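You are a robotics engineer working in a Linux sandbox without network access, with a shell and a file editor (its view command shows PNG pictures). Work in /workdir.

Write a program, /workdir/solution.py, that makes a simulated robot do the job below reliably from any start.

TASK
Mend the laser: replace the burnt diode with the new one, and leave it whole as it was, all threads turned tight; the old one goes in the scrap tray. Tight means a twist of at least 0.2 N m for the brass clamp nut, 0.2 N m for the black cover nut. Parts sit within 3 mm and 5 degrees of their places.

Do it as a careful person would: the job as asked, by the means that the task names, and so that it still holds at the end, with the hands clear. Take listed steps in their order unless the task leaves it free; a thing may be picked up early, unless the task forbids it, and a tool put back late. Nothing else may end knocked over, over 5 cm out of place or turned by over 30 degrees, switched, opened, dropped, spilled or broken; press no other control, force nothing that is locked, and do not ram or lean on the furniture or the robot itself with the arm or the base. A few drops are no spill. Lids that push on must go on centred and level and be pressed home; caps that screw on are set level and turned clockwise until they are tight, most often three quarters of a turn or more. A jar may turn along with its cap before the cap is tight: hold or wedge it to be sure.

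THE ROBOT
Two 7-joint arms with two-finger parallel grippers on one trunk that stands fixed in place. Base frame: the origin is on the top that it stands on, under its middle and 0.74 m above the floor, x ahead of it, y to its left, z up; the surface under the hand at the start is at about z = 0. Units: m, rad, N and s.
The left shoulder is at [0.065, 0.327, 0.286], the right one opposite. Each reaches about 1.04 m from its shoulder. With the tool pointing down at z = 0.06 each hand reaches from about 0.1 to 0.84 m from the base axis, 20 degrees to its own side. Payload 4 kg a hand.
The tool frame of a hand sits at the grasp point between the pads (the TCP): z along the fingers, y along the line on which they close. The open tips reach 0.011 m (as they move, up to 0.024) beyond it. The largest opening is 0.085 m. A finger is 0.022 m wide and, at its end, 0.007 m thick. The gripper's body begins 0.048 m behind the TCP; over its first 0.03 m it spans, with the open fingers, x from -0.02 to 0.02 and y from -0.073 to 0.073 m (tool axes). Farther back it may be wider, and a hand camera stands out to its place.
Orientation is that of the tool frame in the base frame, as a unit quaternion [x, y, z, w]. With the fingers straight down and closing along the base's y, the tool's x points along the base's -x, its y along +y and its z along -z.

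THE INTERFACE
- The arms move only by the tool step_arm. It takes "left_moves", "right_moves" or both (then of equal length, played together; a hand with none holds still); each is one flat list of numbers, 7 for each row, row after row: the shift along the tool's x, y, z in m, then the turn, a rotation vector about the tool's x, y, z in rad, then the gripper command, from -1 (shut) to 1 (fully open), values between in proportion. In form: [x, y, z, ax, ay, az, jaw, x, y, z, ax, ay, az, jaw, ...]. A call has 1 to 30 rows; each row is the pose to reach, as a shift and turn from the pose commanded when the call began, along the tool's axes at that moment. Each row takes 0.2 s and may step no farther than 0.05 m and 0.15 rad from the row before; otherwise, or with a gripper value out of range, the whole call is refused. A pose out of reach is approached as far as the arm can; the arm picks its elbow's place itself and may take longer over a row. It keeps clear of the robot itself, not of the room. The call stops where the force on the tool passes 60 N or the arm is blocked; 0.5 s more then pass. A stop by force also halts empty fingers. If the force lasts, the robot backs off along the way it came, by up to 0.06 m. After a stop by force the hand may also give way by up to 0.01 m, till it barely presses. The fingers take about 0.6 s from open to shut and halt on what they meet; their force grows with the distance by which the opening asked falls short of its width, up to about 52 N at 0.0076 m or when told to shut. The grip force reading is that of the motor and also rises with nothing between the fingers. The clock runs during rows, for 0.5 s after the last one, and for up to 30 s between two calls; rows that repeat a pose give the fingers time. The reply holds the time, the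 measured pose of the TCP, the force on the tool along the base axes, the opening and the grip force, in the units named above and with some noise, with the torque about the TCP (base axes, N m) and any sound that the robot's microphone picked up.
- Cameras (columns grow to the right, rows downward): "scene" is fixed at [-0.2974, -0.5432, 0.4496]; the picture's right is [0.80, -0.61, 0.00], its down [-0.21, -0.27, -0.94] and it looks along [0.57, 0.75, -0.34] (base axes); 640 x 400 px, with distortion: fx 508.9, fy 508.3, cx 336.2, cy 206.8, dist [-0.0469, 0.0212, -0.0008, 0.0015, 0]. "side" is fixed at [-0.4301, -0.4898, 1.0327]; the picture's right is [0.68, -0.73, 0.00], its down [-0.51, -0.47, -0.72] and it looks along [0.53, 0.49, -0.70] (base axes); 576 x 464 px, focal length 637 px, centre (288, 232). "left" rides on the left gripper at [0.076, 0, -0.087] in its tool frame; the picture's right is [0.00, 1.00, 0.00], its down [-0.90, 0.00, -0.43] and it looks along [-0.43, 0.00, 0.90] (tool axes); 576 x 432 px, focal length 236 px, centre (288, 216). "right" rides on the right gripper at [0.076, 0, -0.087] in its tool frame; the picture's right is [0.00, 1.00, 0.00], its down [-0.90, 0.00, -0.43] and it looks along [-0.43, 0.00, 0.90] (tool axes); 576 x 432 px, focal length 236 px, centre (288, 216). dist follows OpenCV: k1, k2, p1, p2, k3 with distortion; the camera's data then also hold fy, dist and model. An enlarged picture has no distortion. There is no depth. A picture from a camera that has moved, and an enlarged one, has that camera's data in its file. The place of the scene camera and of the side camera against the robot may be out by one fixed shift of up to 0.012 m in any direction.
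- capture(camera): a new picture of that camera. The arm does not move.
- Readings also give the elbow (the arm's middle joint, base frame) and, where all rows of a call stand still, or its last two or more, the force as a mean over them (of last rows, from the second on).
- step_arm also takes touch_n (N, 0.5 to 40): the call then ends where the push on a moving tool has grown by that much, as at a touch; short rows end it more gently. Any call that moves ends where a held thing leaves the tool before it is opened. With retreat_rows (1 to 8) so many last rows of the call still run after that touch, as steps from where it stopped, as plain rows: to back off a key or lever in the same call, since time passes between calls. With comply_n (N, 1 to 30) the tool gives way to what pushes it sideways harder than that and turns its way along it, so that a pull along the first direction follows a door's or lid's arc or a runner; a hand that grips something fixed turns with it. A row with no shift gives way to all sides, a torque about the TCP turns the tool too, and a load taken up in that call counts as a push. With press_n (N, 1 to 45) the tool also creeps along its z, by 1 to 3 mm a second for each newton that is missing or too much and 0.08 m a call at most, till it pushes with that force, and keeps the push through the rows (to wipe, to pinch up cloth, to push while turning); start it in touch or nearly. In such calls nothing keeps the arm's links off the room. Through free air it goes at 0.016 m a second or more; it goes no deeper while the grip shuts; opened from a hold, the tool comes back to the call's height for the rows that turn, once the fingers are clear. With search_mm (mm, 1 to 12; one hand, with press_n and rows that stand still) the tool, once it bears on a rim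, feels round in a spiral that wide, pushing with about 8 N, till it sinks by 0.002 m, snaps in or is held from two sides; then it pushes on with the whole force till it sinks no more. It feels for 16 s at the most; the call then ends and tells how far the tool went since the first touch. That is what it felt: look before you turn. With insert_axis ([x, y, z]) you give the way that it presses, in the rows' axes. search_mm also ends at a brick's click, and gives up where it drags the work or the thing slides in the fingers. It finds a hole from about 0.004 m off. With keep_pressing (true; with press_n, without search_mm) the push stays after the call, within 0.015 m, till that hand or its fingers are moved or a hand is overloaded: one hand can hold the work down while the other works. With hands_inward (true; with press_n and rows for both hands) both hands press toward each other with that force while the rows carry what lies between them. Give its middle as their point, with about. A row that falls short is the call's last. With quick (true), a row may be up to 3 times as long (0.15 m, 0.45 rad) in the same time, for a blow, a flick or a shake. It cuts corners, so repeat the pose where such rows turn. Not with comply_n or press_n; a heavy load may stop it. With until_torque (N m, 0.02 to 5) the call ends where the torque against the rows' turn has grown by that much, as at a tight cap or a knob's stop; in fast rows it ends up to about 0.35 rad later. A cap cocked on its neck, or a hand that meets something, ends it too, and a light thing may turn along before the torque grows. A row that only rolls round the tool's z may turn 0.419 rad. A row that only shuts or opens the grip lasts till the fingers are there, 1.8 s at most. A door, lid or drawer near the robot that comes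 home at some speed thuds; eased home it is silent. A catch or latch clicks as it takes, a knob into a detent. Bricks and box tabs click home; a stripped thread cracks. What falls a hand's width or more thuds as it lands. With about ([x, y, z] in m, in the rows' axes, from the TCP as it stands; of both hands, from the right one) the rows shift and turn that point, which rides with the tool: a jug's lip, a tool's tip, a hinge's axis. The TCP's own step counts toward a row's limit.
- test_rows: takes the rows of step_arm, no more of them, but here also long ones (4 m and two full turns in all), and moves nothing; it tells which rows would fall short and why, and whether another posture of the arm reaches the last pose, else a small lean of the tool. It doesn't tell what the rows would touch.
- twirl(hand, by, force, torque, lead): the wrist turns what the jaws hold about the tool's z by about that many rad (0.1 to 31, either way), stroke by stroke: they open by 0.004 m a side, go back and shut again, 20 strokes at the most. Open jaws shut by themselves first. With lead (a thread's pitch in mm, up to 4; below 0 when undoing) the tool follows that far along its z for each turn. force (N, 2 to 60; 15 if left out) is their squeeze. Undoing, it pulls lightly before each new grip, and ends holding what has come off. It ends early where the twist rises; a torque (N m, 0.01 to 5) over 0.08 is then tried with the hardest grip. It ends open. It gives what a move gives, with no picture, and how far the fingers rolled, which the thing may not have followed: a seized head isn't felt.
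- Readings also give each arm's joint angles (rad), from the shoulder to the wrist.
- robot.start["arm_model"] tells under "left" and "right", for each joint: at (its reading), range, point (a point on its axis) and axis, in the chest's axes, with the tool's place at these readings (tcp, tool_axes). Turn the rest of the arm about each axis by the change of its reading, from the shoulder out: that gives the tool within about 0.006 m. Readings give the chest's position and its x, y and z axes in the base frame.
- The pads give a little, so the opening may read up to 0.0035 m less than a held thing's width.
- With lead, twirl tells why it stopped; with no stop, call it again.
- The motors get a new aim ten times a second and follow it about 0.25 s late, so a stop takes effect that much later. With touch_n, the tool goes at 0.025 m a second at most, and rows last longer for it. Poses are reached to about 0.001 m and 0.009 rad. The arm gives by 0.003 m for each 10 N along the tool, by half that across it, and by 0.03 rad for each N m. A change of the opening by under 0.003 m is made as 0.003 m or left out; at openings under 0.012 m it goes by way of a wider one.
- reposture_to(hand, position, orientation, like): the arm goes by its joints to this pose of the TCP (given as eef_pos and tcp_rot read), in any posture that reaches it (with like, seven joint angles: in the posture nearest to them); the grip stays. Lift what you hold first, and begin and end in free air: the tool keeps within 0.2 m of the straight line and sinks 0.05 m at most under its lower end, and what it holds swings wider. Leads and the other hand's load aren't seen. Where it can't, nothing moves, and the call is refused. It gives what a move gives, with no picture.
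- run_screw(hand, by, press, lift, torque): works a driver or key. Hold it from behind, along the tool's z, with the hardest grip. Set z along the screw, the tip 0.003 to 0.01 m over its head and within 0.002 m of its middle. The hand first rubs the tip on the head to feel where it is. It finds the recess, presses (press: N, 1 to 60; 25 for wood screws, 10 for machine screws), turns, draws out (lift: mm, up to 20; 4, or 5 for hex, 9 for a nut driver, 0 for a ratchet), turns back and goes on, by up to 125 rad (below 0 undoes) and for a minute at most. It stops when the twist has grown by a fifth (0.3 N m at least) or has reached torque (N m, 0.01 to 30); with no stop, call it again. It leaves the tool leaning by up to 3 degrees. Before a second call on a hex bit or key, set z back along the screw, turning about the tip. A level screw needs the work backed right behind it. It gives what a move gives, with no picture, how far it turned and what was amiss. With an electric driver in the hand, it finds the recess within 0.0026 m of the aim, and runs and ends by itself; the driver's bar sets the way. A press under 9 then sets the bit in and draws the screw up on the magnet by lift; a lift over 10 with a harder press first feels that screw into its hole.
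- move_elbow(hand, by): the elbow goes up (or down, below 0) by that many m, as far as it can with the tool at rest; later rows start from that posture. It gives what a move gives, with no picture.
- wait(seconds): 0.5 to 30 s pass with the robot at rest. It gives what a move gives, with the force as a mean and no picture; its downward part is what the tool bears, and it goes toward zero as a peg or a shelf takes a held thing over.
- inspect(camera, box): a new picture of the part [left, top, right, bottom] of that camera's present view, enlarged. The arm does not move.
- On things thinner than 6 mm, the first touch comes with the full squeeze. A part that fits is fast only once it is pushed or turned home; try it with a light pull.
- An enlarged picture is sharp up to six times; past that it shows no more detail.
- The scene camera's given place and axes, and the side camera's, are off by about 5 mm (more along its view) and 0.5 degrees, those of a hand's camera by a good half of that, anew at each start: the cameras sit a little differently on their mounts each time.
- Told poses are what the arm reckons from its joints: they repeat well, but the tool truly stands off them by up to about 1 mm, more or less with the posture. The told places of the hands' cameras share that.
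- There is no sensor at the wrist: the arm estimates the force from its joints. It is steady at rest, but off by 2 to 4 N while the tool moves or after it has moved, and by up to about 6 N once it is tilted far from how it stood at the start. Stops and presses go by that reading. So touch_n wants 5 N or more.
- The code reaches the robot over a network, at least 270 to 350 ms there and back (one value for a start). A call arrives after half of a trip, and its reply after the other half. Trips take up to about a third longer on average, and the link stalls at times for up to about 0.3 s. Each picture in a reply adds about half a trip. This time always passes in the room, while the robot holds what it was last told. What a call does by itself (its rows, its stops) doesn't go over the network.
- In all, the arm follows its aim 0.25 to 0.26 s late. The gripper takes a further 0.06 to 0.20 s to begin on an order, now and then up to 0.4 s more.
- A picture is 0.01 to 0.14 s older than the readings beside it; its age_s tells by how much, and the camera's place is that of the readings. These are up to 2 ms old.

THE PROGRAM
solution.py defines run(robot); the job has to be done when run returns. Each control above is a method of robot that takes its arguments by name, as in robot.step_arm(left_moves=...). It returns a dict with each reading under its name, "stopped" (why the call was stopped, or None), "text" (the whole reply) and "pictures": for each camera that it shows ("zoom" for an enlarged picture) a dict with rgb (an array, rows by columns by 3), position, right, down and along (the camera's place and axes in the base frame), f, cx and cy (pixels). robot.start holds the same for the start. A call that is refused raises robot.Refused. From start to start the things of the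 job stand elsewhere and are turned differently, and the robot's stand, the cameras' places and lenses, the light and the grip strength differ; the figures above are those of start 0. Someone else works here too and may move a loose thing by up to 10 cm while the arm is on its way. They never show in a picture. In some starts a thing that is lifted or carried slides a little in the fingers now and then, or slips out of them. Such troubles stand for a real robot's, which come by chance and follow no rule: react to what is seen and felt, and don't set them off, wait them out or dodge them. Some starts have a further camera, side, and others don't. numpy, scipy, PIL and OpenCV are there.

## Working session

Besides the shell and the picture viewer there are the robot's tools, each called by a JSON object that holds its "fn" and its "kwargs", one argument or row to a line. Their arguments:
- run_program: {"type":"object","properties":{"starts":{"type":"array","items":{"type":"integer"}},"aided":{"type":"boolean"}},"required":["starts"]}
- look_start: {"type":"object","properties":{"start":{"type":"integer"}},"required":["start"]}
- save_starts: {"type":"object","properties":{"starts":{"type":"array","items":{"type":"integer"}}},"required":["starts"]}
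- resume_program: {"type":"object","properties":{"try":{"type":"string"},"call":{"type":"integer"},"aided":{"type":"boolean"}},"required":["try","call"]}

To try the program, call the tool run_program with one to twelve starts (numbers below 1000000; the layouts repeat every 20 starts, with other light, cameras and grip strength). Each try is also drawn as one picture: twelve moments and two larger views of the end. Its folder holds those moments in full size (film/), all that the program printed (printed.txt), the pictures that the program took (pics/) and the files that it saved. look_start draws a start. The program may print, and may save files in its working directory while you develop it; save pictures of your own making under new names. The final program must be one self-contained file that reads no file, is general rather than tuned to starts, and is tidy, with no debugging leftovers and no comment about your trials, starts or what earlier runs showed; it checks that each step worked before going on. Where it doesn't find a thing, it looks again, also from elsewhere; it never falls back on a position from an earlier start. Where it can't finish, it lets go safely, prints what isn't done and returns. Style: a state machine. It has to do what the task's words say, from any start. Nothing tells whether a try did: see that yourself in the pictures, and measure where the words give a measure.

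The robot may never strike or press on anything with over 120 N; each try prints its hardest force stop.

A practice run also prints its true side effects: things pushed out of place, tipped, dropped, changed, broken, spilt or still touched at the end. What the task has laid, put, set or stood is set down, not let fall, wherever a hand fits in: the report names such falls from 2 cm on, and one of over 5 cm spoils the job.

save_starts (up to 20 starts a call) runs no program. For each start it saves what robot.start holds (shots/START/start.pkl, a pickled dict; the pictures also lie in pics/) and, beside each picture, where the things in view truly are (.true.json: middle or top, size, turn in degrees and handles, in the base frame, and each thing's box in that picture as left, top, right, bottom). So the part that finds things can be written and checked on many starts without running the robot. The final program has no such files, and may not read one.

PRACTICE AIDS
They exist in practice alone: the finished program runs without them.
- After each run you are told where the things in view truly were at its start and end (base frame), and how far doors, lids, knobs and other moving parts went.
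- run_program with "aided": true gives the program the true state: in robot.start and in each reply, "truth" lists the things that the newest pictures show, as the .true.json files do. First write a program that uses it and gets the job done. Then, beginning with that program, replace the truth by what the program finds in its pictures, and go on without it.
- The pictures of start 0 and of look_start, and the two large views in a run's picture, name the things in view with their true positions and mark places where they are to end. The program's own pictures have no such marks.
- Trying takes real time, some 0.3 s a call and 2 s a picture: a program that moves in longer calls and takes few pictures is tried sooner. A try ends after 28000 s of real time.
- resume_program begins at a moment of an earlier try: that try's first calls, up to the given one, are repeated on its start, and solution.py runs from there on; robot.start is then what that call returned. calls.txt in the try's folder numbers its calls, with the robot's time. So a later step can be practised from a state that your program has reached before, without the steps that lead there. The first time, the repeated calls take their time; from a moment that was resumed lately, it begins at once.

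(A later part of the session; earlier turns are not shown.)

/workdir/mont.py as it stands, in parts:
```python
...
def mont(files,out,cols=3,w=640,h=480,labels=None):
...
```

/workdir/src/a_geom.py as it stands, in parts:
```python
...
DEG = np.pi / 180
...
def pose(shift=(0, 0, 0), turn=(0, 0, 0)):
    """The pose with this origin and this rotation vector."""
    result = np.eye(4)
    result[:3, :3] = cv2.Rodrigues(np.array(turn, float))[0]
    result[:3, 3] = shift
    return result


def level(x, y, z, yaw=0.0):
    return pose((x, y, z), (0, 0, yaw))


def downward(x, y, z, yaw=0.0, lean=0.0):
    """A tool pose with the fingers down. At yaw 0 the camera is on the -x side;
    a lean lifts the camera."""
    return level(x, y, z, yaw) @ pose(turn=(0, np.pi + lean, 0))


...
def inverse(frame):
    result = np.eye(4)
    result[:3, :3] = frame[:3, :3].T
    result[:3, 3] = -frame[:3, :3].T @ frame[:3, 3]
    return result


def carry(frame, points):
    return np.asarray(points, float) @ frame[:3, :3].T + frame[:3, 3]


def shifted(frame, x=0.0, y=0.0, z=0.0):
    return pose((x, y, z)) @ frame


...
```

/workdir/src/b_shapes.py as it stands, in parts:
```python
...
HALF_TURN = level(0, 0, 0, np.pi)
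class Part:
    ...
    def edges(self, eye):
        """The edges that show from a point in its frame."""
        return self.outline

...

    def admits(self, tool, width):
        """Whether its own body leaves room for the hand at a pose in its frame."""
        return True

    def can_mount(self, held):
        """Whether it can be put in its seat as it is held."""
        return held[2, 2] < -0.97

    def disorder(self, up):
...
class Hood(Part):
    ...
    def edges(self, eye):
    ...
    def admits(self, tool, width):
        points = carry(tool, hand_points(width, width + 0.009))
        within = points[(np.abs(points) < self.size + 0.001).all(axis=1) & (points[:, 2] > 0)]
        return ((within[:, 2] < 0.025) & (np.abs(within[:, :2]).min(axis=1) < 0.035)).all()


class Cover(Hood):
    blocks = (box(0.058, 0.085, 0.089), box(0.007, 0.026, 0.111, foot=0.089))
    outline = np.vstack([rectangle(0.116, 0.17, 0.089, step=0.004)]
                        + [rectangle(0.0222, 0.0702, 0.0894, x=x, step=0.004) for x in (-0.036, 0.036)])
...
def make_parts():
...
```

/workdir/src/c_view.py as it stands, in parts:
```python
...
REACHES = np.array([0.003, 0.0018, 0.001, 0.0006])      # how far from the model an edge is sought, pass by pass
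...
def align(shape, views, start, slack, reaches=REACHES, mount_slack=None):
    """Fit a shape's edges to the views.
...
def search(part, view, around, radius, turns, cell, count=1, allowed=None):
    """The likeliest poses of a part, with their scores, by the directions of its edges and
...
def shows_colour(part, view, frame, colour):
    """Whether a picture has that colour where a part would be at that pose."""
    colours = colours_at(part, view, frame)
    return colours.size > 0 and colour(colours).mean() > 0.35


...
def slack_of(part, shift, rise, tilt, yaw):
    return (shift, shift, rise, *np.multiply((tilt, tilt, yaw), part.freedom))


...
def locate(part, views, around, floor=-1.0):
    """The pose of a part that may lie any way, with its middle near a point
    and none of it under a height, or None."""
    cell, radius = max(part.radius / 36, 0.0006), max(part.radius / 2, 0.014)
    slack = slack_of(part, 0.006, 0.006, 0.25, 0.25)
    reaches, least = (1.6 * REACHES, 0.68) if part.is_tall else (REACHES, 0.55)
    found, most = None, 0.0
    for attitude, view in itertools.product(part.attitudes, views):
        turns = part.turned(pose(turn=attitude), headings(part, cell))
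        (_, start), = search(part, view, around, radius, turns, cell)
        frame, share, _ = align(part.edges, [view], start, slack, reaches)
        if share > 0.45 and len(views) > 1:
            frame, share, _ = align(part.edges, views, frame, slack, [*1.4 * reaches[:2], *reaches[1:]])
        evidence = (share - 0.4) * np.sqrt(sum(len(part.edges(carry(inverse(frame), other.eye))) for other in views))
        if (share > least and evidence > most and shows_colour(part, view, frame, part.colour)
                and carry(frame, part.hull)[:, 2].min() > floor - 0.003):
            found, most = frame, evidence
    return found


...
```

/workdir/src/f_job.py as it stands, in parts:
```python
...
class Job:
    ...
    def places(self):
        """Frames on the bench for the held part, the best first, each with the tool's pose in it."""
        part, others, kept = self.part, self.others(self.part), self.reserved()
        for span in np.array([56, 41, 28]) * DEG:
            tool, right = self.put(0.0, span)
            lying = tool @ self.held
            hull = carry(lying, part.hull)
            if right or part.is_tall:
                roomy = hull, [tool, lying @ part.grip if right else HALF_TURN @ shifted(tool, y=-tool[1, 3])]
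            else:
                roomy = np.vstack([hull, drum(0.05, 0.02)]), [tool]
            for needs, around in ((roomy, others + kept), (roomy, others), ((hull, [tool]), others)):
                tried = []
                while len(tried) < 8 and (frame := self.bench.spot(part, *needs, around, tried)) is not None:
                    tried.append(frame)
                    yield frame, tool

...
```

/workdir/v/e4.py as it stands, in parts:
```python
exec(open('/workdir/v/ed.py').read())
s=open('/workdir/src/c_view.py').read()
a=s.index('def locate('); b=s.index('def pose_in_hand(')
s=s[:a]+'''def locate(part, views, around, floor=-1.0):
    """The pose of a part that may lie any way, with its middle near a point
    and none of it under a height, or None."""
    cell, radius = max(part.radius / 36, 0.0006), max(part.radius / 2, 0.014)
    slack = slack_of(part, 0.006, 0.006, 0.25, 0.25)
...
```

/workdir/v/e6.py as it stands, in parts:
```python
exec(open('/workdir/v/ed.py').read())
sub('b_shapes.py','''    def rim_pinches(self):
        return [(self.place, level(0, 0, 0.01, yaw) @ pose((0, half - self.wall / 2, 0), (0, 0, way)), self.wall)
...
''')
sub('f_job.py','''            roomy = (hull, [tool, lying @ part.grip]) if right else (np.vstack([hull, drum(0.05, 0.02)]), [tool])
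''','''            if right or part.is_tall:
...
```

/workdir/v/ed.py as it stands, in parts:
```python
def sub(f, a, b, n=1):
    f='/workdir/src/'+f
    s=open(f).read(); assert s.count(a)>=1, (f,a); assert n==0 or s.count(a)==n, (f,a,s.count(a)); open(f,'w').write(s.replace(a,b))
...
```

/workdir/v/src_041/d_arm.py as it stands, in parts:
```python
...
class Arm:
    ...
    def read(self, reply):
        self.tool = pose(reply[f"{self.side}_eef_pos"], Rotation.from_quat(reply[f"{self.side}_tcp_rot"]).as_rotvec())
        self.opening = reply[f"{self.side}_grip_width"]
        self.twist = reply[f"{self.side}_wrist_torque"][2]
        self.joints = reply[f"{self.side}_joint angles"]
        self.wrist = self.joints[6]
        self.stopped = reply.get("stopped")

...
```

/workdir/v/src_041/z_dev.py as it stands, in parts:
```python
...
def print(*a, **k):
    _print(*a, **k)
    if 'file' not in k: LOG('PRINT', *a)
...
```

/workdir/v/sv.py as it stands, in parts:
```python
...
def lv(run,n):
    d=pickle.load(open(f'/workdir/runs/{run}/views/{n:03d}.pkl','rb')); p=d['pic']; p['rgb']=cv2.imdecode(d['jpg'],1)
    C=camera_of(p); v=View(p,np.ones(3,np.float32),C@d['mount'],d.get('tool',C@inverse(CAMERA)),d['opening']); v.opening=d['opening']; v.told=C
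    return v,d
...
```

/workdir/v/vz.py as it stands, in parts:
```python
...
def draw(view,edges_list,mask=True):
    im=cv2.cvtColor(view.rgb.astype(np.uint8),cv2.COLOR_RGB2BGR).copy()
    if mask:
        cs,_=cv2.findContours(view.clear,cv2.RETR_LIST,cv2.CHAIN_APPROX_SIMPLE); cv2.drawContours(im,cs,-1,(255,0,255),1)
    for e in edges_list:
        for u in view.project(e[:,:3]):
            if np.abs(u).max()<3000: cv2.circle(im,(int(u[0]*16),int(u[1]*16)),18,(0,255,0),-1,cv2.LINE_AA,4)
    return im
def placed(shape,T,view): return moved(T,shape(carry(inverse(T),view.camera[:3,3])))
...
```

```bash
cd /workdir; cat src/e_bench.py; cat v/t32.py; cat src/z_dev.py
```

```text
# ------------------------------------------------------------------- bench
# A layer is a square map of the bench, with rows along y and columns along x.

CELL = 0.005
PLAN = grid(0.4, -0.1, 0.0, 0.55, CELL)
RELIEF_SIZE = 1101
LEVELS = (0.0, 0.025, 0.07, 0.095, 0.15, 0.22, 0.4)     # heights by which things on it are sorted


def cells_of(layer, points):
    cell = CELL * (len(PLAN) - 1) / (len(layer) - 1)
    return np.clip(np.round((points[..., :2] - PLAN[0, 0, :2]) / cell).astype(np.int32), 0, len(layer) - 1)


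def value_at(layer, points):
    cells = cells_of(layer, points)
    return layer[cells[..., 1], cells[..., 0]]


def reshaped(mask, operation, rows, columns=None):
    """A mask after one of OpenCV's morphological operations, with a box of that many cells."""
    return cv2.morphologyEx(mask.astype(np.uint8), operation, np.ones((rows, columns or rows), np.uint8)) > 0


def mask_of(points, margin):
    """The cells of the plan within a margin of what these points span."""
    rim = (cv2.convexHull(points[:, :2].astype(np.float32)) + circle(margin, 0, count=12)[:, :2]).reshape(-1, 2)
    mask = np.zeros(PLAN.shape[:2], np.uint8)
    return cv2.fillConvexPoly(mask, cv2.convexHull(cells_of(mask, rim)), 1) > 0


def crowding(mask, points):
    """For each cell of the plan, a cost for these points, set there, being on the mask or near it."""
    middle = len(PLAN) // 2
    reach = min(int(np.abs(points[:, :2]).max() / CELL) + 6, middle)
    window = slice(middle - reach, middle + reach + 1)
    stencil = sum(cost * mask_of(points + PLAN[middle, middle], margin)
                  for margin, cost in ((0.01, 2.5), (0.024, 0.002)))
    return cv2.filter2D(mask.astype(np.float32), -1, stencil[window, window].astype(np.float32))


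def too_near_or_far(wrist):
    """Whether the arm is sure not to get its wrist to these points."""
    reach = np.linalg.norm(wrist[..., :2] - SHOULDER, axis=-1)
    return (np.hypot(reach, wrist[..., 2] - 0.286) < 0.25) | (reach > 0.72)


class Bench:
    """Where the bench top is bare, as seen from above, and what rises behind it."""

    def __init__(self):
        self.bare = np.zeros(PLAN.shape[:2], bool)
        self.taken = np.zeros(PLAN.shape[:2], bool)
        self.backdrop = np.zeros(PLAN.shape[:2])

    def add(self, view):
        """Note the bare cells in a picture. Gives those that it shows covered."""
        rgb, seen = view.plan(PLAN, CELL)
        bare = cv2.medianBlur(teal(rgb).astype(np.float32), 3) > 0.5
        self.bare |= seen & bare
        return reshaped(seen, cv2.MORPH_ERODE, 7) & ~bare

    def open_top(self):
        """The cells where a loose thing can lie: not on the leaflet, and not off the bench."""
        return reshaped(self.bare, cv2.MORPH_CLOSE, 33) & ((self.backdrop < 0.01) | self.bare)

    def raise_backdrop(self, start):
        """Work out the heights of the leaflet, which leans back beyond x = start, and of the wall."""
        top = reshaped(self.bare, cv2.MORPH_OPEN, 5)
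        rows = top.any(axis=1)
        back = np.percentile(np.where(top, PLAN[..., 0], 0).max(axis=1)[rows], 90)
        leaflet = ~self.bare & (PLAN[..., 0] > start)
        leaflet |= reshaped(leaflet & (PLAN[..., 0] > start + 0.1), cv2.MORPH_CLOSE, 1, 21)
        leaflet = reshaped(reshaped(leaflet, cv2.MORPH_OPEN, 25), cv2.MORPH_DILATE, 3)
        leaflet &= reshaped(np.broadcast_to(rows[:, None], top.shape), cv2.MORPH_ERODE, 7)
        slope = cv2.dilate(1.4 * CELL * (np.cumsum(leaflet, axis=1) - 1), np.ones((13, 1), np.uint8))
        self.backdrop = np.where(PLAN[..., 0] > back, 1.0, np.clip(slope, 0, 0.27) * leaflet)

    def brushes(self, points, poses):
        """The most of these points that are in the backdrop at any of the poses, and that are close to it."""
        swept = np.array([carry(frame, points) for frame in poses])
        return tuple((value_at(layer, swept) > swept[..., 2]).sum(axis=1).max()
                     for layer in (self.backdrop, cv2.dilate(self.backdrop, np.ones((7, 7), np.uint8))))

    def spot(self, part, hull, tools, others, avoid=()):
        """A level frame on the bare top with room for these points of a part and for the hand at
        each of these poses, or None. Frames much like those in `avoid` are left out."""
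        heights = np.maximum(self.backdrop, LEVELS[1] * (self.taken | ~self.bare))
        for other in others:
            for block in other.blocks:
                block = carry(other.place, block)
                top = block[:, 2].max() if other.is_tall else LEVELS[1]
                heights = np.maximum(heights, top * mask_of(block, 0.003))
            spare = mask_of(other.place[None, :3, 3], other.spare * (1 if part.is_tall else 0.4))
            heights = np.maximum(heights, LEVELS[1] * spare)
        base = np.linalg.norm(PLAN[..., :2] - ((0.32, -0.6) if part.is_tall else (0.33, -0.12)), axis=2)
        base += 1000 * (PLAN[..., 0] < 0.15)
        hand = np.vstack([carry(tool, hand_points(part.width, part.opening)) for tool in tools])
        best, least = None, 5.0
        for yaw in np.arange(4) * 90 * DEG:
            turn = level(0, 0, 0, yaw)
            cost = base + 0.04 * abs(wrap(yaw_of(turn @ tools[0]) + 90 * DEG))
            for frame in avoid:
                cost += 1000 * mask_of(frame[None, :3, 3], 0.05) * (gap(frame, turn)[1] < 0.1)
            for floor, ceiling in zip(LEVELS, LEVELS[1:]):
                cost += crowding(heights > floor, carry(turn, np.vstack([hull, hand[hand[:, 2] < ceiling + 0.005]])))
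            for tool in tools:
                wrist = PLAN + np.minimum(carry(turn @ tool, WRIST), (1, 1, 0.34))
                cost += 1000 * reshaped(too_near_or_far(wrist), cv2.MORPH_DILATE, 9)
            if cost.min() < least:
                best, least = level(*PLAN[np.unravel_index(cost.argmin(), cost.shape)], yaw), cost.min()
        return best


class Relief:
    """How high things stand on the bench, by the millimetre."""

    def __init__(self, blocks, backdrop):
        self.blocks = blocks
        self.height = np.zeros((RELIEF_SIZE, RELIEF_SIZE), np.float32)
        for block in sorted(blocks, key=lambda block: block[:, 2].max()):
            cv2.fillConvexPoly(self.height, cv2.convexHull(cells_of(self.height, block)), float(block[:, 2].max()))
        self.raise_to(cv2.resize(backdrop.astype(np.float32), self.height.shape))

    def raise_to(self, layer):
        self.height = np.maximum(self.height, layer)
        self.widened = cv2.dilate(self.height, cv2.getStructuringElement(cv2.MORPH_ELLIPSE, (5, 5)))

    def add_clutter(self, part, view):
        """Add whatever else a picture shows on the bench next to a part."""
        view = copy.copy(view)
        view.clear = view.clear.copy()
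        for block in self.blocks + [carry(part.place, part.middle + corners(*np.outer(part.half + 0.003, (-1, 1))))]:
            if block[:, 2].max() < view.eye[2] - 0.03:
                view.hide(block)
        view.clear = reshaped(view.clear, cv2.MORPH_ERODE, 9).astype(np.uint8)
        points = grid(*carry(part.place, part.middle)[:2], 0.007, 0.05, 0.001)
        rgb, seen = view.plan(points, 0.001)
        taken = reshaped(seen & (cv2.medianBlur(teal(rgb).astype(np.float32), 5) < 0.3), cv2.MORPH_OPEN, 3)
        layer = np.zeros_like(self.height)
        layer[tuple(cells_of(layer, points[taken]).T[::-1])] = 0.02
        self.raise_to(layer)

    def clash(self, points):
        """A cost for these points being in things, or only just clear of them."""
        deep = np.count_nonzero(value_at(self.height, points) > points[:, 2])
        near = np.count_nonzero(value_at(self.widened, points) > points[:, 2] - 0.0008)
        return 3.5 * (deep > 0) + np.sqrt(deep) / 2 + np.sqrt(near) / 6

    def shows(self, part, frame, eye):
        """Whether most of a part at that pose is in sight from a point."""
        points = carry(frame, inside(part.face))
        points[:, 2] = points[:, 2].max()
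        ways = (eye - points) / np.linalg.norm(eye - points, axis=1, keepdims=True)
        rays = points[:, None] + ways[:, None] * np.arange(0.008, 0.14, 0.003)[:, None]
        return (value_at(self.height, rays) < rays[..., 2]).all(axis=1).mean() > 0.8


# ------------------------------------------------------------------- grips

Grip = namedtuple("Grip", "tool held width opening")
LEANS = np.arange(-35, 55.1, 0.5) * DEG     # at which the hand stays clear of the bench


def best_put(part, held, width, leans=LEANS):
    """The best way to set a held part down: its cost, and the tool's pose
    in a level frame that is on the bench under the part and headed like the tool."""
    up = np.column_stack([np.sin(leans), 0 * leans, -np.cos(leans)])
    sole = (carry(held, part.hull) @ up.T).min(axis=0)
    tips = (corners((-0.011, 0.011), (0,), (tip_of(width),)) @ up.T).min(axis=0) - 0.0005
    cost = part.disorder(up @ held[:3, :3]) + np.maximum(sole - tips, 0) / 0.012 + np.abs(leans) / (200 * DEG)
    best = cost.argmin()
    tool = downward(0, 0, -min(sole[best], tips[best]), 0, leans[best])
    return cost[best], shifted(tool, *-carry(tool @ held, part.middle)[:2])


def odd_grips(part):
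    """All the grips on a part's pinches, with a cost for each being unsure."""
    for place, pinch, width in part.pinches():
        frame = place @ pinch
        slope, yaw, point = np.arcsin(np.clip(frame[2, 1], -1, 1)), yaw_of(frame), frame[:3, 3]
        if abs(slope) > 0.8:
            continue
        squared = pose(point, -slope * np.array([np.cos(yaw), np.sin(yaw), 0])) @ pose(-point) @ place
        base = (0.15 + 2 * abs(slope) + abs(wrap(yaw + 90 * DEG)) / 15
                + np.linalg.norm(pinch[:3, 3] - part.middle) / 0.04 + 0.3 * (width > 0.03))
        for lean, aside, (depth, shallow) in itertools.product(
                np.array([0, 12, -12, 25, -24, 36, -35, 46, 55]) * DEG, (0, -0.0045, 0.0045, -0.008, 0.008),
                ((0.0065, 0.0), (0.0035, 0.1), (0.001, 0.5))):
            tool = downward(*point, yaw, lean) @ pose((-aside, 0, depth - tip_of(width)))
            if not too_near_or_far(carry(tool, WRIST)) and part.admits(inverse(place) @ tool, width):
                yield base + shallow + (aside / 0.013) ** 2 + abs(lean) / 3, tool, inverse(tool) @ squared, width


def grips_on(part, relief, to_mount, failed):
    """Ways to take a loose part, the best first: clear of other things, and such that
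    it can be mounted or set down right. Those like a failed one come late."""
    def clash(grip):
        doubt = sum(gap(grip.tool, other)[0] < 0.006 and gap(grip.tool, other)[1] < 0.3 for other in failed)
        return relief.clash(carry(grip.tool, hand_points(grip.width, grip.opening))) + 1.5 * doubt

    usual = []
    if tilt_of(part.place) < 0.1:
        usual = [Grip(place @ grip, inverse(grip), part.width, part.opening) for place, grip in part.usual_grips()]
    yield from (grip for grip in usual
                if clash(grip) == 0 and relief.shows(part, part.place, (grip.tool @ CAMERA)[:3, 3]))
    rated = [(clash(grip), grip) for grip in usual]
    for cost, tool, held, width in odd_grips(part):
        if not (to_mount and part.can_mount(held)):
            cost += 0.8 * to_mount + best_put(part, held, width)[0]
        for room, narrow in ((0.009, 0.0), (0.004, 0.4)):
            grip = Grip(tool, held, width, width + room)
            rated.append((cost + narrow + clash(grip), grip))
    offered = []
    for _, grip in sorted(rated, key=lambda pair: pair[0])[:1500]:
        if all(np.abs(grip.tool - other)[:3, :3].max() > 0.1 for other in offered):
            offered.append(grip.tool)
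            yield grip
import sys; args=sys.argv[1:]; sys.argv=['x']
exec(open('/workdir/v/sv.py').read())
from multiprocessing import Pool
cv2.setNumThreads(1)
P=make_parts()
jobs=[]
for r in sorted(sum((glob.glob(f'/workdir/runs/{a}') for a in args[1:]),[])):
    if not os.path.exists(r+'/log.txt'): continue
    for l in open(r+'/log.txt'):
        m=re.search(r'locate#\[([\d, ]+)\] (heat shield|red cover) (?:None|.*mid) \[([^\]]*)\]',l)
        if m:
            ns=[int(x) for x in m.group(1).split(',')]
            if len(ns)==int(args[0]): jobs.append((os.path.basename(r),ns,m.group(2),np.array(m.group(3).split(),float)/1000,'None' not in l))
def work(j):
    run,ns,name,around,old=j; p=P['shield' if 'shield' in name else 'cover']
    L=[lv(run,n) for n in ns]; vs=[x[0] for x in L]
    f=locate(p,vs,around,-1 if len(vs)==1 else 0)
    tr=[t for x in L for t in x[1]['truth'] if name.split()[-1] in t['name'] and 'nut' not in t['name']]
    tr=tr[0] if tr else None
    d0=np.linalg.norm(around-tr['centre']) if tr else 9
    if f is None: return f"{'MISS' if d0<0.035 else 'none'} {run} {ns} old {old} d0 {d0:.3f}"
    d=np.linalg.norm(carry(f,p.middle)-tr['centre']) if tr else 9
    sh=align(p.edges,vs,f,slack_of(p,.002,.002,.05,.05),(0.001,))[1]
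    ok=tr and d<0.012 and abs(tilt_of(f)/DEG-tr['tilt'])<8
    return f"{'good' if ok else 'FALSE'} {run} {ns} old {old} d0 {d0:.3f} d {d:.4f} tilt {tilt_of(f)/DEG:.0f} low {carry(f,p.hull)[:,2].min():.3f} share {sh:.2f}"
with Pool(os.cpu_count()) as pool: R=pool.map(work,jobs[:400])
import collections; print(collections.Counter(r.split()[0] for r in R))
for r in R:
    if r[:4]!='none': print(r)


# ======== development hooks
import pickle, os, time, sys, traceback
np.set_printoptions(precision=4, suppress=True, linewidth=200)
DEV = dict(n=0, job=None, truth={}, t=0.0, state='', call=0)
def _fmt(T): return f"({T[0,3]*1000:.1f},{T[1,3]*1000:.1f},{T[2,3]*1000:.1f}|y{yaw_of(T)/DEG:.1f} t{tilt_of(T)/DEG:.1f})"
_log = open('log.txt', 'w', buffering=1)
def LOG(*a): print(f"[{DEV['call']} {DEV['t']:.0f}]", *a, file=_log)
_print = print
def print(*a, **k):
    _print(*a, **k)
    if 'file' not in k: LOG('PRINT', *a)
class _Robot:
    def __init__(s, r): s._r = r; s.start = r.start; s.Refused = r.Refused
    def __getattr__(s, name):
        def call(**kw):
            DEV['call'] += 1
            try: o = getattr(s._r, name)(**kw)
            except s.Refused as e:
                LOG('REFUSED', name, e); raise
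            DEV['t'] = o.get('time_s', DEV['t']); DEV['o'] = o if 'right_eef_pos' in o else DEV.get('o')
            if name == 'test_rows' and 'short' in o['text']: LOG('    test', o['text'][:170].replace('right hand would fall short: ', ''))
            if o.get('stopped'): LOG('    stop', o['stopped'].replace('(right hand): ', '').replace('stopped in ', '')[:60], o.get('right_eef_pos'), 'w', o.get('right_grip_width'), o.get('right_ft_force'), o.get('right_wrist_torque'))
            if 'sound' in o['text'].lower() or 'microph' in o['text'].lower(): LOG('    SOUND', [l for l in o['text'].split('\n') if 'sound' in l.lower() or 'microph' in l.lower()])
            if 'truth' in o and o.get('pictures'): DEV['truth'] = o['truth']
            return o
        return call
_look = Arm.look
def look(self, point=None, radius=0.0):
    v = _look(self, point, radius); DEV['n'] += 1; v.n = DEV['n']; j = DEV['job']
    os.makedirs('views', exist_ok=True)
    v.told = v.camera @ inverse(self.mount); v.opening = self.opening
    pic = dict(f=v.focal, cx=v.centre[0] + .5, cy=v.centre[1] + .5, right=v.told[:3, 0], down=v.told[:3, 1], along=v.told[:3, 2], position=v.told[:3, 3])
    pickle.dump(dict(pic=pic, jpg=cv2.imencode('.png', np.clip(v.rgb, 0, 255).astype(np.uint8))[1], opening=v.opening, mount=self.mount, tool=v.tool, state=DEV['state'], truth=DEV['truth'], laser=j.laser,
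                     part=[k for k, p in j.parts.items() if p is j.part], held=j.held, places={k: p.place for k, p in j.parts.items()}), open(f"views/{v.n:03d}.pkl", 'wb'))
    return v
Arm.look = look
_align = align
def align(*a, **k):
    r = _align(*a, **k); DEV.setdefault('shares', []).append(round(r[1], 2)); return r
def _near(part, T):
    names = {'red cover': 'red laser cover', 'heat shield': 'copper heat shield', 'clamp bar': 'green clamp bar', 'new diode': 'diode'}
    c = [t for t in DEV['truth'] if t['name'] == names.get(part.name, part.name) and 'centre' in t]
    if not c: return ''
    t = min(c, key=lambda t: np.linalg.norm(np.array(t['centre'][:2]) - T[:2, 3])); return f"truth {t['centre']} {t.get('yaw')} {t.get('tilt')}"
_recognise = recognise
def recognise(part, view, guess, *a, **k):
    DEV['shares'] = []; r = _recognise(part, view, guess, *a, **k); j = DEV['job']
    off = ''
    if r is not None and part.home is not None and gap(r, part.home)[0] < 0.02: off = 'off' + _fmt(inverse(part.home) @ r)
    LOG(f"  see#{view.n}", part.name, 'None guess ' + _fmt(guess) if r is None else _fmt(r), off, DEV['shares'], _near(part, guess if r is None else r)); return r
_locate = locate
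def locate(part, views, around, *a, **k):
    DEV['shares'] = []; t = time.process_time(); r = _locate(part, views, around, *a, **k)
    LOG(f"  locate#{[v.n for v in views]}", part.name, f'None {around * 1000}' if r is None else _fmt(r) + f' up {r[2,:3].round(2)} mid {(carry(r, part.middle)*1000).round(1)}', 'max', max(DEV['shares'] or [0]), f'{time.process_time()-t:.1f}s', _near(part, pose(around) if r is None else r)); return r
_cg = Job.choose_grip
def choose_grip(self):
    t = time.process_time(); g = _cg(self); p = self.part
    LOG('  grip', _fmt(g.tool), f'lean {np.arcsin(g.tool[2,0])/DEG:.0f} w {g.width} o {g.opening:.4f} mountable {p.can_mount(g.held)} put {best_put(p, g.held, g.width)[0]:.2f} {time.process_time()-t:.1f}s'); return g
Job.choose_grip = choose_grip
_sd = Job.set_down
def set_down(self, frame, tool):
    r = _sd(self, frame, tool); LOG('  set_down', _fmt(frame), r, 'sure', self.sure, 'tool', _fmt(self.arm.tool), 'place', _fmt(self.part.place), 'q', DEV['o']['right_joint angles']); return r
Job.set_down = set_down
_stw = Arm.steady_twist
def steady_twist(self):
    r = _stw(self); LOG(f"  steady {r:.3f}"); return r
Arm.steady_twist = steady_twist
_tt = Job.turn_tight
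def turn_tight(self, grip):
    r = _tt(self, grip); LOG(f"  TURN_TIGHT {r:.3f}"); return r
Job.turn_tight = turn_tight
_pih = pose_in_hand
def pose_in_hand(part, view, held):
    DEV['shares'] = []; r = _pih(part, view, held)
    LOG(f"  held#{view.n}", part.name, None if r is None else 'change' + _fmt(inverse(held) @ r) + ' vs nominal' + _fmt(part.grip @ r), DEV['shares'][:8], 'w', view.opening); return r
_sink = Arm.sink
def sink(self, target, *a):
    r = _sink(self, target, *a); j = DEV['job']
    LOG(f"  sink {r*1000:.1f} lateral", ((self.tool - target)[:2, 3] * 1000).round(1), DEV['o']['right_ft_force'], 'aim' + _fmt(inverse(j.part.home) @ target @ j.held) + ' is' + _fmt(inverse(j.part.home) @ self.tool @ j.held) if DEV['state'] == 'fit' else ''); return r
Arm.sink = sink
_roll = Arm.roll
def roll(self, angle, *a, **k):
    r = _roll(self, angle, *a, **k); o = DEV['o']
    if self.jaw < -0.9: LOG(f"    roll {angle:.2f}->{r:.2f} z {self.tool[2,3]*1000:.1f} aim {self.aim[2,3]*1000:.1f} w {self.opening} tw {self.twist} q7 {self.wrist}", o['right_ft_force'], 'elb', o['right_elbow'][2])
    return r
Arm.roll = roll
_st = Job.standing
def standing(self):
    DEV['shares'] = []; r = _st(self); LOG('  standing', _fmt(r), 'moved', (r - self.part.place)[:3, 3] * 1000, DEV['shares']); return r
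Job.standing = standing
_co = Job.comes_off
def comes_off(self):
    z = self.arm.tool[2, 3]; r = _co(self); LOG(f"    pull {(self.arm.tool[2,3]-z)*1000:.1f}", DEV['o']['right_ft_force'][2], r); return r
Job.comes_off = comes_off
def _wrap_state(name):
    f = getattr(Job, name)
    def g(self):
        DEV['state'] = name; LOG(name.upper(), self.part.name if self.part else '', 'at', _fmt(self.arm.tool), 'w', self.arm.opening)
        if name == DEV.get('stop_at'): self.todo = []; return State.DONE
        os.makedirs('states', exist_ok=True); snap = dict(vars(self)); snap.pop('robot'); a = snap.pop('arm'); snap['part'] = [k for k, p in self.parts.items() if p is self.part]
        snap['parts'] = {k: (p.home, p.place) for k, p in self.parts.items()}; snap['views'] = []; snap['grip'] = self.grip and tuple(self.grip); snap['bench'] = vars(self.bench); snap['goal'] = self.goal and self.goal.name; snap['todo'] = len(self.todo)
        pickle.dump((name, snap, a.aim, a.jaw, a.mount), open(f"states/{DEV['call']:04d}{name}.pkl", 'wb'))
        r = f(self)
        if name == 'clear': LOG('  left', DEV['o']['left_joint angles'], DEV['o']['left_elbow'], DEV['o']['left_eef_pos'])
        if name == 'calibrate': LOG('  laser', _fmt(self.laser), 'mount', self.arm.mount[:3, 3] * 1000, turn_of(self.arm.mount) / DEG, max(DEV['shares'][-15:]), 'gain', self.arm.gains[2], 'off', np.median(self.arm.offsets, axis=0) * 1000, _near(self.parts['cover'], self.laser))
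        return r
    setattr(Job, name, g)
for _s in State:
    if _s is not State.DONE: _wrap_state(_s.name.lower())
def restore(j, path):
    name, snap, j.arm.aim, j.arm.jaw, j.arm.mount = pickle.load(open(path, 'rb'))
    for k, (h, p) in snap.pop('parts').items(): j.parts[k].home, j.parts[k].place = h, p
    vars(j.bench).update(snap.pop('bench')); snap['part'] = j.parts[snap['part'][0]] if snap['part'] else None
    snap['goal'] = snap['goal'] and Goal[snap['goal']]; snap['todo'] = STEPS[len(STEPS) - snap['todo']:]; snap['grip'] = snap['grip'] and Grip(*snap['grip']); vars(j).update(snap)
    Job.clear = lambda self: State[name.upper()]
def run(robot):
    global j
    j = DEV['job'] = Job(_Robot(robot))
    if os.path.exists('/workdir/devcfg.py'): exec(open('/workdir/devcfg.py').read(), globals())
    try: j.run()
    except Exception:
        print(traceback.format_exc()[-900:])
    print('time', DEV['t'], 'calls', DEV['call'], 'pics', DEV['n'], 'cpu', round(time.process_time()))
```

```bash
cd /workdir; ls runs | tail -5; time OMP_NUM_THREADS=1 python3 v/t32.py 2 '044*' '042*'; grep -n "locate\|grip\|PRINT\|set_down" runs/044_start410/log.txt | cut -c1-220 | head -60; cat v/sv.py
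```

```text
041_start439
041_start441
042_start410
043_start410
044_start410
Counter({'good': 16, 'FALSE': 4, 'none': 2})
good 042_start410 [17, 18] old True d0 0.001 d 0.0008 tilt 155 low 0.000 share 0.83
good 042_start410 [26, 27] old True d0 0.019 d 0.0008 tilt 90 low 0.001 share 0.92
good 042_start410 [34, 35] old True d0 0.019 d 0.0007 tilt 90 low 0.001 share 0.89
good 042_start410 [42, 43] old True d0 0.019 d 0.0007 tilt 90 low 0.001 share 0.92
good 042_start410 [50, 51] old True d0 0.019 d 0.0010 tilt 90 low 0.000 share 0.88
good 042_start410 [58, 59] old True d0 0.019 d 0.0008 tilt 90 low 0.001 share 0.86
good 042_start410 [66, 67] old True d0 0.019 d 0.0010 tilt 90 low 0.000 share 0.88
good 042_start410 [74, 75] old True d0 0.019 d 0.0008 tilt 90 low -0.000 share 0.80
good 042_start410 [82, 83] old True d0 0.019 d 0.0009 tilt 90 low 0.001 share 0.86
good 042_start410 [90, 91] old True d0 0.019 d 0.0010 tilt 90 low 0.000 share 0.89
good 042_start410 [98, 99] old True d0 0.019 d 0.0012 tilt 90 low 0.000 share 0.89
good 042_start410 [106, 107] old True d0 0.019 d 0.0009 tilt 90 low 0.000 share 0.82
good 042_start410 [114, 115] old True d0 0.019 d 0.0010 tilt 90 low 0.000 share 0.91
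good 042_start410 [122, 123] old True d0 0.001 d 0.0009 tilt 90 low 0.001 share 0.89
good 042_start410 [129, 130] old True d0 0.019 d 0.0010 tilt 90 low 0.000 share 0.88
good 044_start410 [7, 8] old True d0 0.001 d 0.0012 tilt 90 low 0.001 share 0.88
FALSE 044_start410 [14, 15] old True d0 0.018 d 0.0182 tilt 90 low 0.001 share 0.78
FALSE 044_start410 [22, 23] old True d0 0.019 d 0.0188 tilt 90 low 0.000 share 0.77
FALSE 044_start410 [29, 30] old True d0 0.018 d 0.0184 tilt 90 low 0.001 share 0.81
FALSE 044_start410 [37, 38] old True d0 0.018 d 0.0184 tilt 90 low 0.001 share 0.72
4:[15 586]   set_down (180.0,-345.0,0.0|y-90.0 t0.0) True sure False tool (127.0,-420.4,81.1|y-89.9 t124.9) place (179.8,-386.3,49.6|y90.3 t91.6) q [-2.166, 1.794, -1.627, 2.155, 0.756, 1.695, 1.447]
6:[22 592]   locate#[3] heat shield None [ 176.8311 -365.2734   41.5   ] max 0.62 1.8s truth [0.18, -0.346, 0.049] 0.0 90
7:[22 592]   locate#[4] heat shield (181.3,-389.2,45.4|y-89.8 t91.0) up [ 1.   -0.01 -0.02] mid [ 181.2 -347.7   44.7] max 0.89 1.8s truth [0.18, -0.346, 0.049] 0.0 90
23:[43 611]   locate#[7, 8] heat shield (181.2,-387.1,49.5|y90.4 t89.8) up [-1.   -0.01  0.  ] mid [ 180.9 -345.6   49.7] max 0.96 4.4s truth [0.18, -0.346, 0.049] 0.0 90
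29:[46 611] PRINT grasp: the heat shield is out of reach
31:[55 624]   locate#[10] heat shield (187.5,-325.9,37.9|y3.0 t87.7) up [0.   1.   0.04] mid [ 187.7 -367.4   39.5] max 0.73 1.9s truth [0.18, -0.346, 0.049] 0.0 90
39:[68 640]   locate#[14, 15] heat shield (180.8,-322.7,49.6|y90.6 t90.3) up [ 1.   -0.01 -0.  ] mid [ 181.2 -364.2   49.4] max 0.77 4.4s truth [0.18, -0.346, 0.049] 0.0 90
42:[69 640]   grip (181.7,-414.8,61.5|y-89.4 t125.0) lean 55 w 0.0196 o 0.0286 mountable False put 0.18 0.2s
45:[77 661] PRINT grasp: the heat shield is not in the fingers
47:[86 672]   locate#[18] heat shield (181.5,-326.5,42.0|y90.4 t91.5) up [ 1.   -0.   -0.03] mid [ 181.8 -368.    40.9] max 0.7 1.8s truth [0.18, -0.346, 0.049] 0.0 90
63:[108 697]   locate#[22, 23] heat shield (180.4,-323.3,49.3|y90.4 t90.3) up [ 1.   -0.01 -0.01] mid [ 180.7 -364.8   49.1] max 0.77 4.3s truth [0.18, -0.346, 0.049] 0.0 90
72:[114 697] PRINT grasp: the heat shield is out of reach
74:[126 726]   locate#[25] heat shield (180.8,-323.6,48.8|y-89.7 t90.2) up [-1.  0. -0.] mid [ 181.  -365.1   48.7] max 0.85 1.8s truth [0.18, -0.346, 0.049] 0.0 90
90:[147 744]   locate#[29, 30] heat shield (180.8,-322.9,49.7|y90.4 t90.2) up [ 1.   -0.01 -0.  ] mid [ 181.1 -364.4   49.6] max 0.85 4.3s truth [0.18, -0.346, 0.049] 0.0 90
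93:[148 744]   grip (181.5,-411.9,61.6|y90.4 t145.0) lean -35 w 0.0196 o 0.0286 mountable False put 0.28 0.2s
96:[157 772] PRINT grasp: the heat shield is not in the fingers
98:[167 784]   locate#[33] heat shield (180.9,-323.3,49.4|y-89.7 t90.2) up [-1.    0.01 -0.  ] mid [ 181.1 -364.8   49.3] max 0.94 1.9s truth [0.18, -0.346, 0.049] 0.0 90
114:[188 802]   locate#[37, 38] heat shield (180.8,-322.9,49.5|y-89.6 t90.4) up [-1.    0.01 -0.01] mid [ 181.1 -364.4   49.3] max 0.85 4.6s truth [0.18, -0.346, 0.049] 0.0 90
117:[189 802]   grip (181.4,-417.1,52.8|y-89.6 t125.0) lean 55 w 0.0196 o 0.0286 mountable False put 0.19 0.2s
120:[197 824] PRINT grasp: the heat shield is not in the fingers
121:[200 830] PRINT not done: take off the heat shield
122:[200 830] PRINT not done: take off the brass clamp nut
123:[200 830] PRINT not done: take off the clamp bar
124:[200 830] PRINT not done: scrap the burnt diode
125:[200 830] PRINT not done: put on the new diode
126:[200 830] PRINT not done: put on the clamp bar
127:[200 830] PRINT not done: put on the brass clamp nut
128:[200 830] PRINT not done: put on the heat shield
129:[200 830] PRINT not done: put on the red cover
130:[200 830] PRINT not done: put on the black cover nut
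131:[200 830] PRINT not done: put on the black cover nut
132:[200 830] PRINT time 830.4 calls 200 pics 39 cpu 50
# sv.py run n n n ... : montage of saved views with model overlay
exec(open('/workdir/v/vz.py').read())
def lv(run,n):
    d=pickle.load(open(f'/workdir/runs/{run}/views/{n:03d}.pkl','rb')); p=d['pic']; p['rgb']=cv2.imdecode(d['jpg'],1)
    C=camera_of(p); v=View(p,np.ones(3,np.float32),C@d['mount'],d.get('tool',C@inverse(CAMERA)),d['opening']); v.opening=d['opening']; v.told=C
    return v,d
if __name__=='__main__' and sys.argv[0].endswith('sv.py'):
    ims=[];labs=[];P=make_parts(); run=None
    for a in sys.argv[1:]:
        if 'start' in a: run=a; continue
        v,d=lv(run,int(a)); E=[]
        if d['part'] and os.environ.get('OV'):
            p=P[d['part'][0]]; T=v.tool@d['held'] if d['held'] is not None else d['places'][d['part'][0]]
            E=[placed(p.edges,T,v)]
        ims.append(draw(v,E,mask=False)); labs.append(f"{run[-3:]} #{a} {d['state']}")
    c=min(len(ims),4 if len(ims)>6 or len(ims)==4 else 3); w=int(os.environ.get('W',440))
    mont(ims,'/workdir/v/a.jpg',c,w,w*3//4,labs)
real	0m54.679s
user	1m38.347s
sys	0m2.144s
```

```bash
cd /workdir; cat > v/t33.py <<'E'
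import sys; args=sys.argv[1:]; sys.argv=['x']
exec(open('/workdir/v/sv.py').read())
P=make_parts(); p=P['shield']; run='044_start410'
T=pose((0.1812,-0.3871,0.0495))@level(0,0,0,90.4*DEG)@pose(turn=(0,90*DEG,0))
print(T.round(2), carry(T,p.middle))
ims=[];labs=[]
for ns in ([7,8],[14,15],[22,23],[29,30],[37,38]):
    vs=[lv(run,n)[0] for n in ns]
    sl=slack_of(p,.006,.006,.25,.25)
    f,s,_=align(p.edges,vs,T,sl,1.6*REACHES)
    F=T@pose((0,0,0.0645))@pose(turn=(np.pi,0,0))
    g,s2,_=align(p.edges,vs,F,sl,1.6*REACHES)
    n=lambda fr:sum(len(p.edges(carry(inverse(fr),v.eye))) for v in vs)
    print(ns,'true',round(s,2),n(f),carry(f,p.middle).round(4),'flip',round(s2,2),n(g))
    for v,k in zip(vs,ns): ims.append(draw(v,[placed(p.edges,f,v)],mask=False)); labs.append(str(k))
mont(ims[2:],'/workdir/v/a.jpg',4,440,330,labs[2:])
E
python3 v/t33.py
```

```text
[[-0.   -1.   -0.01  0.18]
 [ 0.   -0.01  1.   -0.39]
 [-1.    0.    0.    0.05]
 [ 0.    0.    0.    1.  ]] [ 0.1809 -0.3456  0.0495]
[7, 8] true 0.86 438 [ 0.1809 -0.3456  0.0497] flip 0.77 366
[14, 15] true 0.89 438 [ 0.181  -0.3457  0.0495] flip 0.77 354
[22, 23] true 0.87 438 [ 0.1803 -0.3464  0.0489] flip 0.77 364
[29, 30] true 0.92 438 [ 0.181  -0.346   0.0493] flip 0.81 365
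[37, 38] true 0.86 438 [ 0.1808 -0.346   0.0492] flip 0.72 365
```

View /workdir/v/a.jpg

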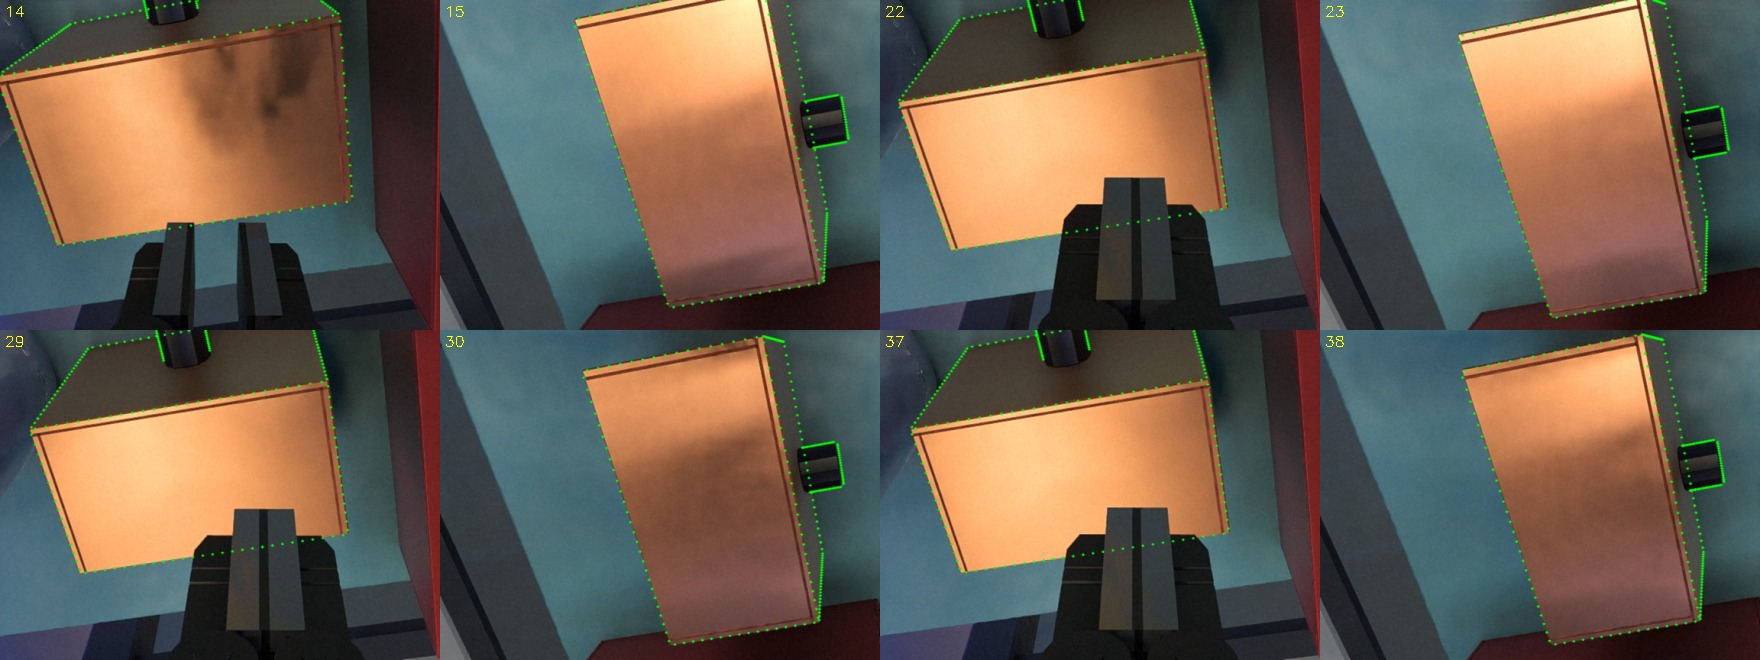

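```bash
cd /workdir; cat > v/e1.py <<'E'
exec(open('/workdir/v/ed.py').read())
sub('b_shapes.py','''    def admits(self, tool, width):
        """Whether its own body leaves room for the hand at a pose in its frame."""
        return True
''','''    def admits(self, tool, width):
        """Whether its own body leaves room for the hand at a pose in its frame."""
        return True

    def lookalikes(self, frame):
        """A pose, and those that are easily taken for it."""
        return [frame]
''')
sub('b_shapes.py','''        return ((within[:, 2] < 0.025) & (np.abs(within[:, :2]).min(axis=1) < 0.035)).all()
''','''        return ((within[:, 2] < 0.025) & (np.abs(within[:, :2]).min(axis=1) < 0.035)).all()

    def lookalikes(self, frame):
        on_its_side = abs(frame[2, 2]) < 0.1
        return [frame, frame @ pose((0, 0, self.size[2]), (np.pi, 0, 0))] if on_its_side else [frame]
''')
sub('c_view.py','''        (_, start), = search(part, view, around, radius, turns, cell)
        frame, share, _ = align(part.edges, [view], start, slack, reaches)
        if share > 0.45 and len(views) > 1:
            frame, share, _ = align(part.edges, views, frame, slack, [*1.4 * reaches[:2], *reaches[1:]])
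        evidence = (share - 0.4) * np.sqrt(sum(len(part.edges(carry(inverse(frame), other.eye))) for other in views))
        if (share > least and evidence > most and shows_colour(part, view, frame, part.colour)
                and carry(frame, part.hull)[:, 2].min() > floor - 0.003):
            found, most = frame, evidence
''','''        (_, guess), = search(part, view, around, radius, turns, cell)
        for start in part.lookalikes(guess):
            frame, share, _ = align(part.edges, [view], start, slack, reaches)
            if share > 0.45 and len(views) > 1:
                frame, share, _ = align(part.edges, views, frame, slack, [*1.4 * reaches[:2], *reaches[1:]])
            count = sum(len(part.edges(carry(inverse(frame), other.eye))) for other in views)
            evidence = (share - 0.4) * np.sqrt(count)
            if (share > least and evidence > most and shows_colour(part, view, frame, part.colour)
                    and carry(frame, part.hull)[:, 2].min() > floor - 0.003):
                found, most = frame, evidence
''')
sub('f_job.py','''            if right or part.is_tall:
                roomy = hull, [tool, lying @ part.grip if right else HALF_TURN @ shifted(tool, y=-tool[1, 3])]
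            else:
''','''            if right:
                roomy = hull, [tool, lying @ part.grip]
            elif part.is_tall:
                roomy = hull, [tool, HALF_TURN @ shifted(tool, y=-tool[1, 3]), downward(0, 0, 0.2)]
            else:
''')
E
python3 v/e1.py; ./build.sh dev; time OMP_NUM_THREADS=1 python3 v/t32.py 2 '044*'; sed -n 1,135p src/a_geom.py | grep -n "def pose" -A8
```

```text
2021 solution.py
Counter({'good': 4, 'FALSE': 1})
good 044_start410 [7, 8] old True d0 0.001 d 0.0012 tilt 90 low 0.001 share 0.88
FALSE 044_start410 [14, 15] old True d0 0.018 d 0.0182 tilt 90 low 0.001 share 0.78
good 044_start410 [22, 23] old True d0 0.019 d 0.0005 tilt 90 low 0.001 share 0.88
good 044_start410 [29, 30] old True d0 0.018 d 0.0010 tilt 90 low 0.001 share 0.93
good 044_start410 [37, 38] old True d0 0.018 d 0.0008 tilt 90 low 0.001 share 0.86
23:def pose(shift=(0, 0, 0), turn=(0, 0, 0)):
24-    """The pose with this origin and this rotation vector."""
25-    result = np.eye(4)
26-    result[:3, :3] = cv2.Rodrigues(np.array(turn, float))[0]
27-    result[:3, 3] = shift
28-    return result
29-
30-
31-def level(x, y, z, yaw=0.0):
real	0m15.549s
user	0m24.900s
sys	0m0.604s
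```

```bash
cd /workdir; sed -n 95,192p src/a_geom.py; sed -n 285,310p src/b_shapes.py
```

```text
    result[:3, 3] = start[:3, 3] + share * (end[:3, 3] - start[:3, 3])
    return result


def corners(xs, ys, zs):
    return np.array([(x, y, z) for x in xs for y in ys for z in zs], float)


def inside(points):
    return np.vstack([points.mean(axis=0) + share * (points - points.mean(axis=0)) for share in (0.5, 0.7, 0.85)])


def grid(x, y, z, half, cell):
    steps = np.arange(-round(half / cell), round(half / cell) + 1) * cell
    return np.stack(np.broadcast_arrays(x + steps[None], y + steps[:, None], z), axis=-1)


# ------------------------------------------------------------------ shapes
# An edge is an array of rows (point, direction); a block is a set of points
# that span a convex solid.

def line(start, end, step=0.002):
    start, end = np.array(start, float), np.array(end, float)
    length = np.linalg.norm(end - start)
    count = max(2, round(length / step))
    points = start + np.outer((np.arange(count) + 0.5) / count, end - start)
    return np.hstack([points, np.tile((end - start) / length, (count, 1))])


def rectangle(size_x, size_y, z, x=0.0, corner=0.001, step=0.002):
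    a, b = size_x / 2, size_y / 2
    return np.vstack([line((x + s * a, corner - b, z), (x + s * a, b - corner, z), step) for s in (1, -1)]
                     + [line((x - a + corner, s * b, z), (x + a - corner, s * b, z), step) for s in (1, -1)])


def circle(radius, z, x=0.0, y=0.0, count=20, around=0.0, span=np.pi):
    t = around + span * (2 * (np.arange(count) + 0.5) / count - 1)
    return np.column_stack([x + radius * np.cos(t), y + radius * np.sin(t), np.full(count, z),
                            -np.sin(t), np.cos(t), np.zeros(count)])


def flanks(radius, eye):
    """Where a cylinder round the z axis has its outline, as seen from a point."""
    span = 2 * np.arccos(radius / max(np.hypot(eye[0], eye[1]), 0.02))
    return circle(radius, 0, count=2, around=np.arctan2(eye[1], eye[0]), span=span)[:, :2]


def cage(block, step):
    """The twelve edges of a box."""
    return np.vstack([line(a, b, step) for a, b in itertools.combinations(block, 2) if np.count_nonzero(a - b) == 1])


def facing(edges, eye):
    """Those edges of a box that show from a point."""
    points = edges[:, :3]
    nearer = points + 0.001 * (eye - points)
    return edges[((nearer < points.min(axis=0)) | (nearer > points.max(axis=0))).any(axis=1)]


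def moved(frame, edges):
    return np.hstack([carry(frame, edges[:, :3]), edges[:, 3:] @ frame[:3, :3].T])


def box(half_x, half_y, top, x=0.0, y=0.0, foot=0.0):
    return corners((x - half_x, x + half_x), (y - half_y, y + half_y), (foot, top))


def drum(radius, top, x=0.0, y=0.0, foot=0.0):
    return np.vstack([circle(radius, z, x, y, 16)[:, :3] for z in (foot, top)])


def tint(hue, width, least=0.25):
    """A function that rates colours from 0 to 1 by how near they come to that hue (degrees)."""
    def rate(rgb):
        hsv = cv2.cvtColor(rgb / 255, cv2.COLOR_RGB2HSV)
        near = np.clip((width - np.abs(wrap(hsv[..., 0] - hue, 360))) / 8 + 0.5, 0, 1)
        return near * np.clip((hsv[..., 1] - least) / 0.12 + 0.5, 0, 1) * (hsv[..., 2] > 0.06)
    return rate


red, green, yellow, teal = tint(357, 22), tint(143, 22, 0.3), tint(48, 16, 0.4), tint(185, 27, 0.1)


def white_balance(rgb):
    """Gains for the three channels that give the mat on the bench its usual hue."""
    mat = rgb[tint(187, 34, 0.15)(rgb) > 0.5]
    blueness = np.median(mat[:, 2] / mat[:, 1]) if len(mat) else 1.09
    return np.array([1, 1, np.clip(1.09 / blueness, 0.8, 1.2)], np.float32)


def warm(rgb):
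    """Brass and copper, which glare to white."""
    return np.maximum(tint(35, 28, 0.2)(rgb), rgb[..., 0] > 240)


def black(rgb):
    top, low = rgb.max(axis=-1), rgb.min(axis=-1)
    return ((top < 60) | (top < 190) & (top - low < 0.25 * top)).astype(np.float32)
    def pinches(self):
        rolls = np.arange(6) * 30 * DEG if abs(self.place[2, 1]) > 0.95 else (0,)
        pinches = [(level(0, y, 0, np.pi / 2), self.width) for y in np.arange(-3, 4) * 0.007] + [(np.eye(4), 0.05)]
        return [(self.place @ pose(turn=(0, roll, 0)), frame @ turn, width)
                for roll in rolls for frame, width in pinches for turn in (np.eye(4), HALF_TURN)]

    def can_mount(self, held):
        """The fingers have to go between the prongs of its saddles."""
        tool = inverse(held)
        lean = np.arctan2(tool[1, 2], -tool[2, 2])
        _, y, z = carry(tool, (-0.011, 0, 0.024))
        return (tool[0, 1] > 0.9 and 0.25 < lean < 0.55 and z < -0.002
                and y + z * np.tan(lean) > -0.0098 and y - z / np.tan(lean) < 0.0098)


def make_parts():
    return dict(
        near_nut=Nut("black cover nut", black, (0, -0.068, 0.103)),
        far_nut=Nut("black cover nut", black, (0, 0.068, 0.103)),
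        cover=Cover("red cover", red, (0, 0, BASE)),
        shield=Shield("heat shield", warm, (0, 0, BASE)),
        brass_nut=Nut("brass clamp nut", warm, (-0.011, 0.016, 0.059)),
        bar=Bar("clamp bar", green, (-0.011, 0.016, 0.05)),
        burnt=Diode("burnt diode", red, (0.018, 0.016, 0.042)),
        diode=Diode("new diode", red, (0.018, 0.016, 0.042), spare=0.1),
        tray=Tray("scrap tray", yellow, spare=0.1))
```

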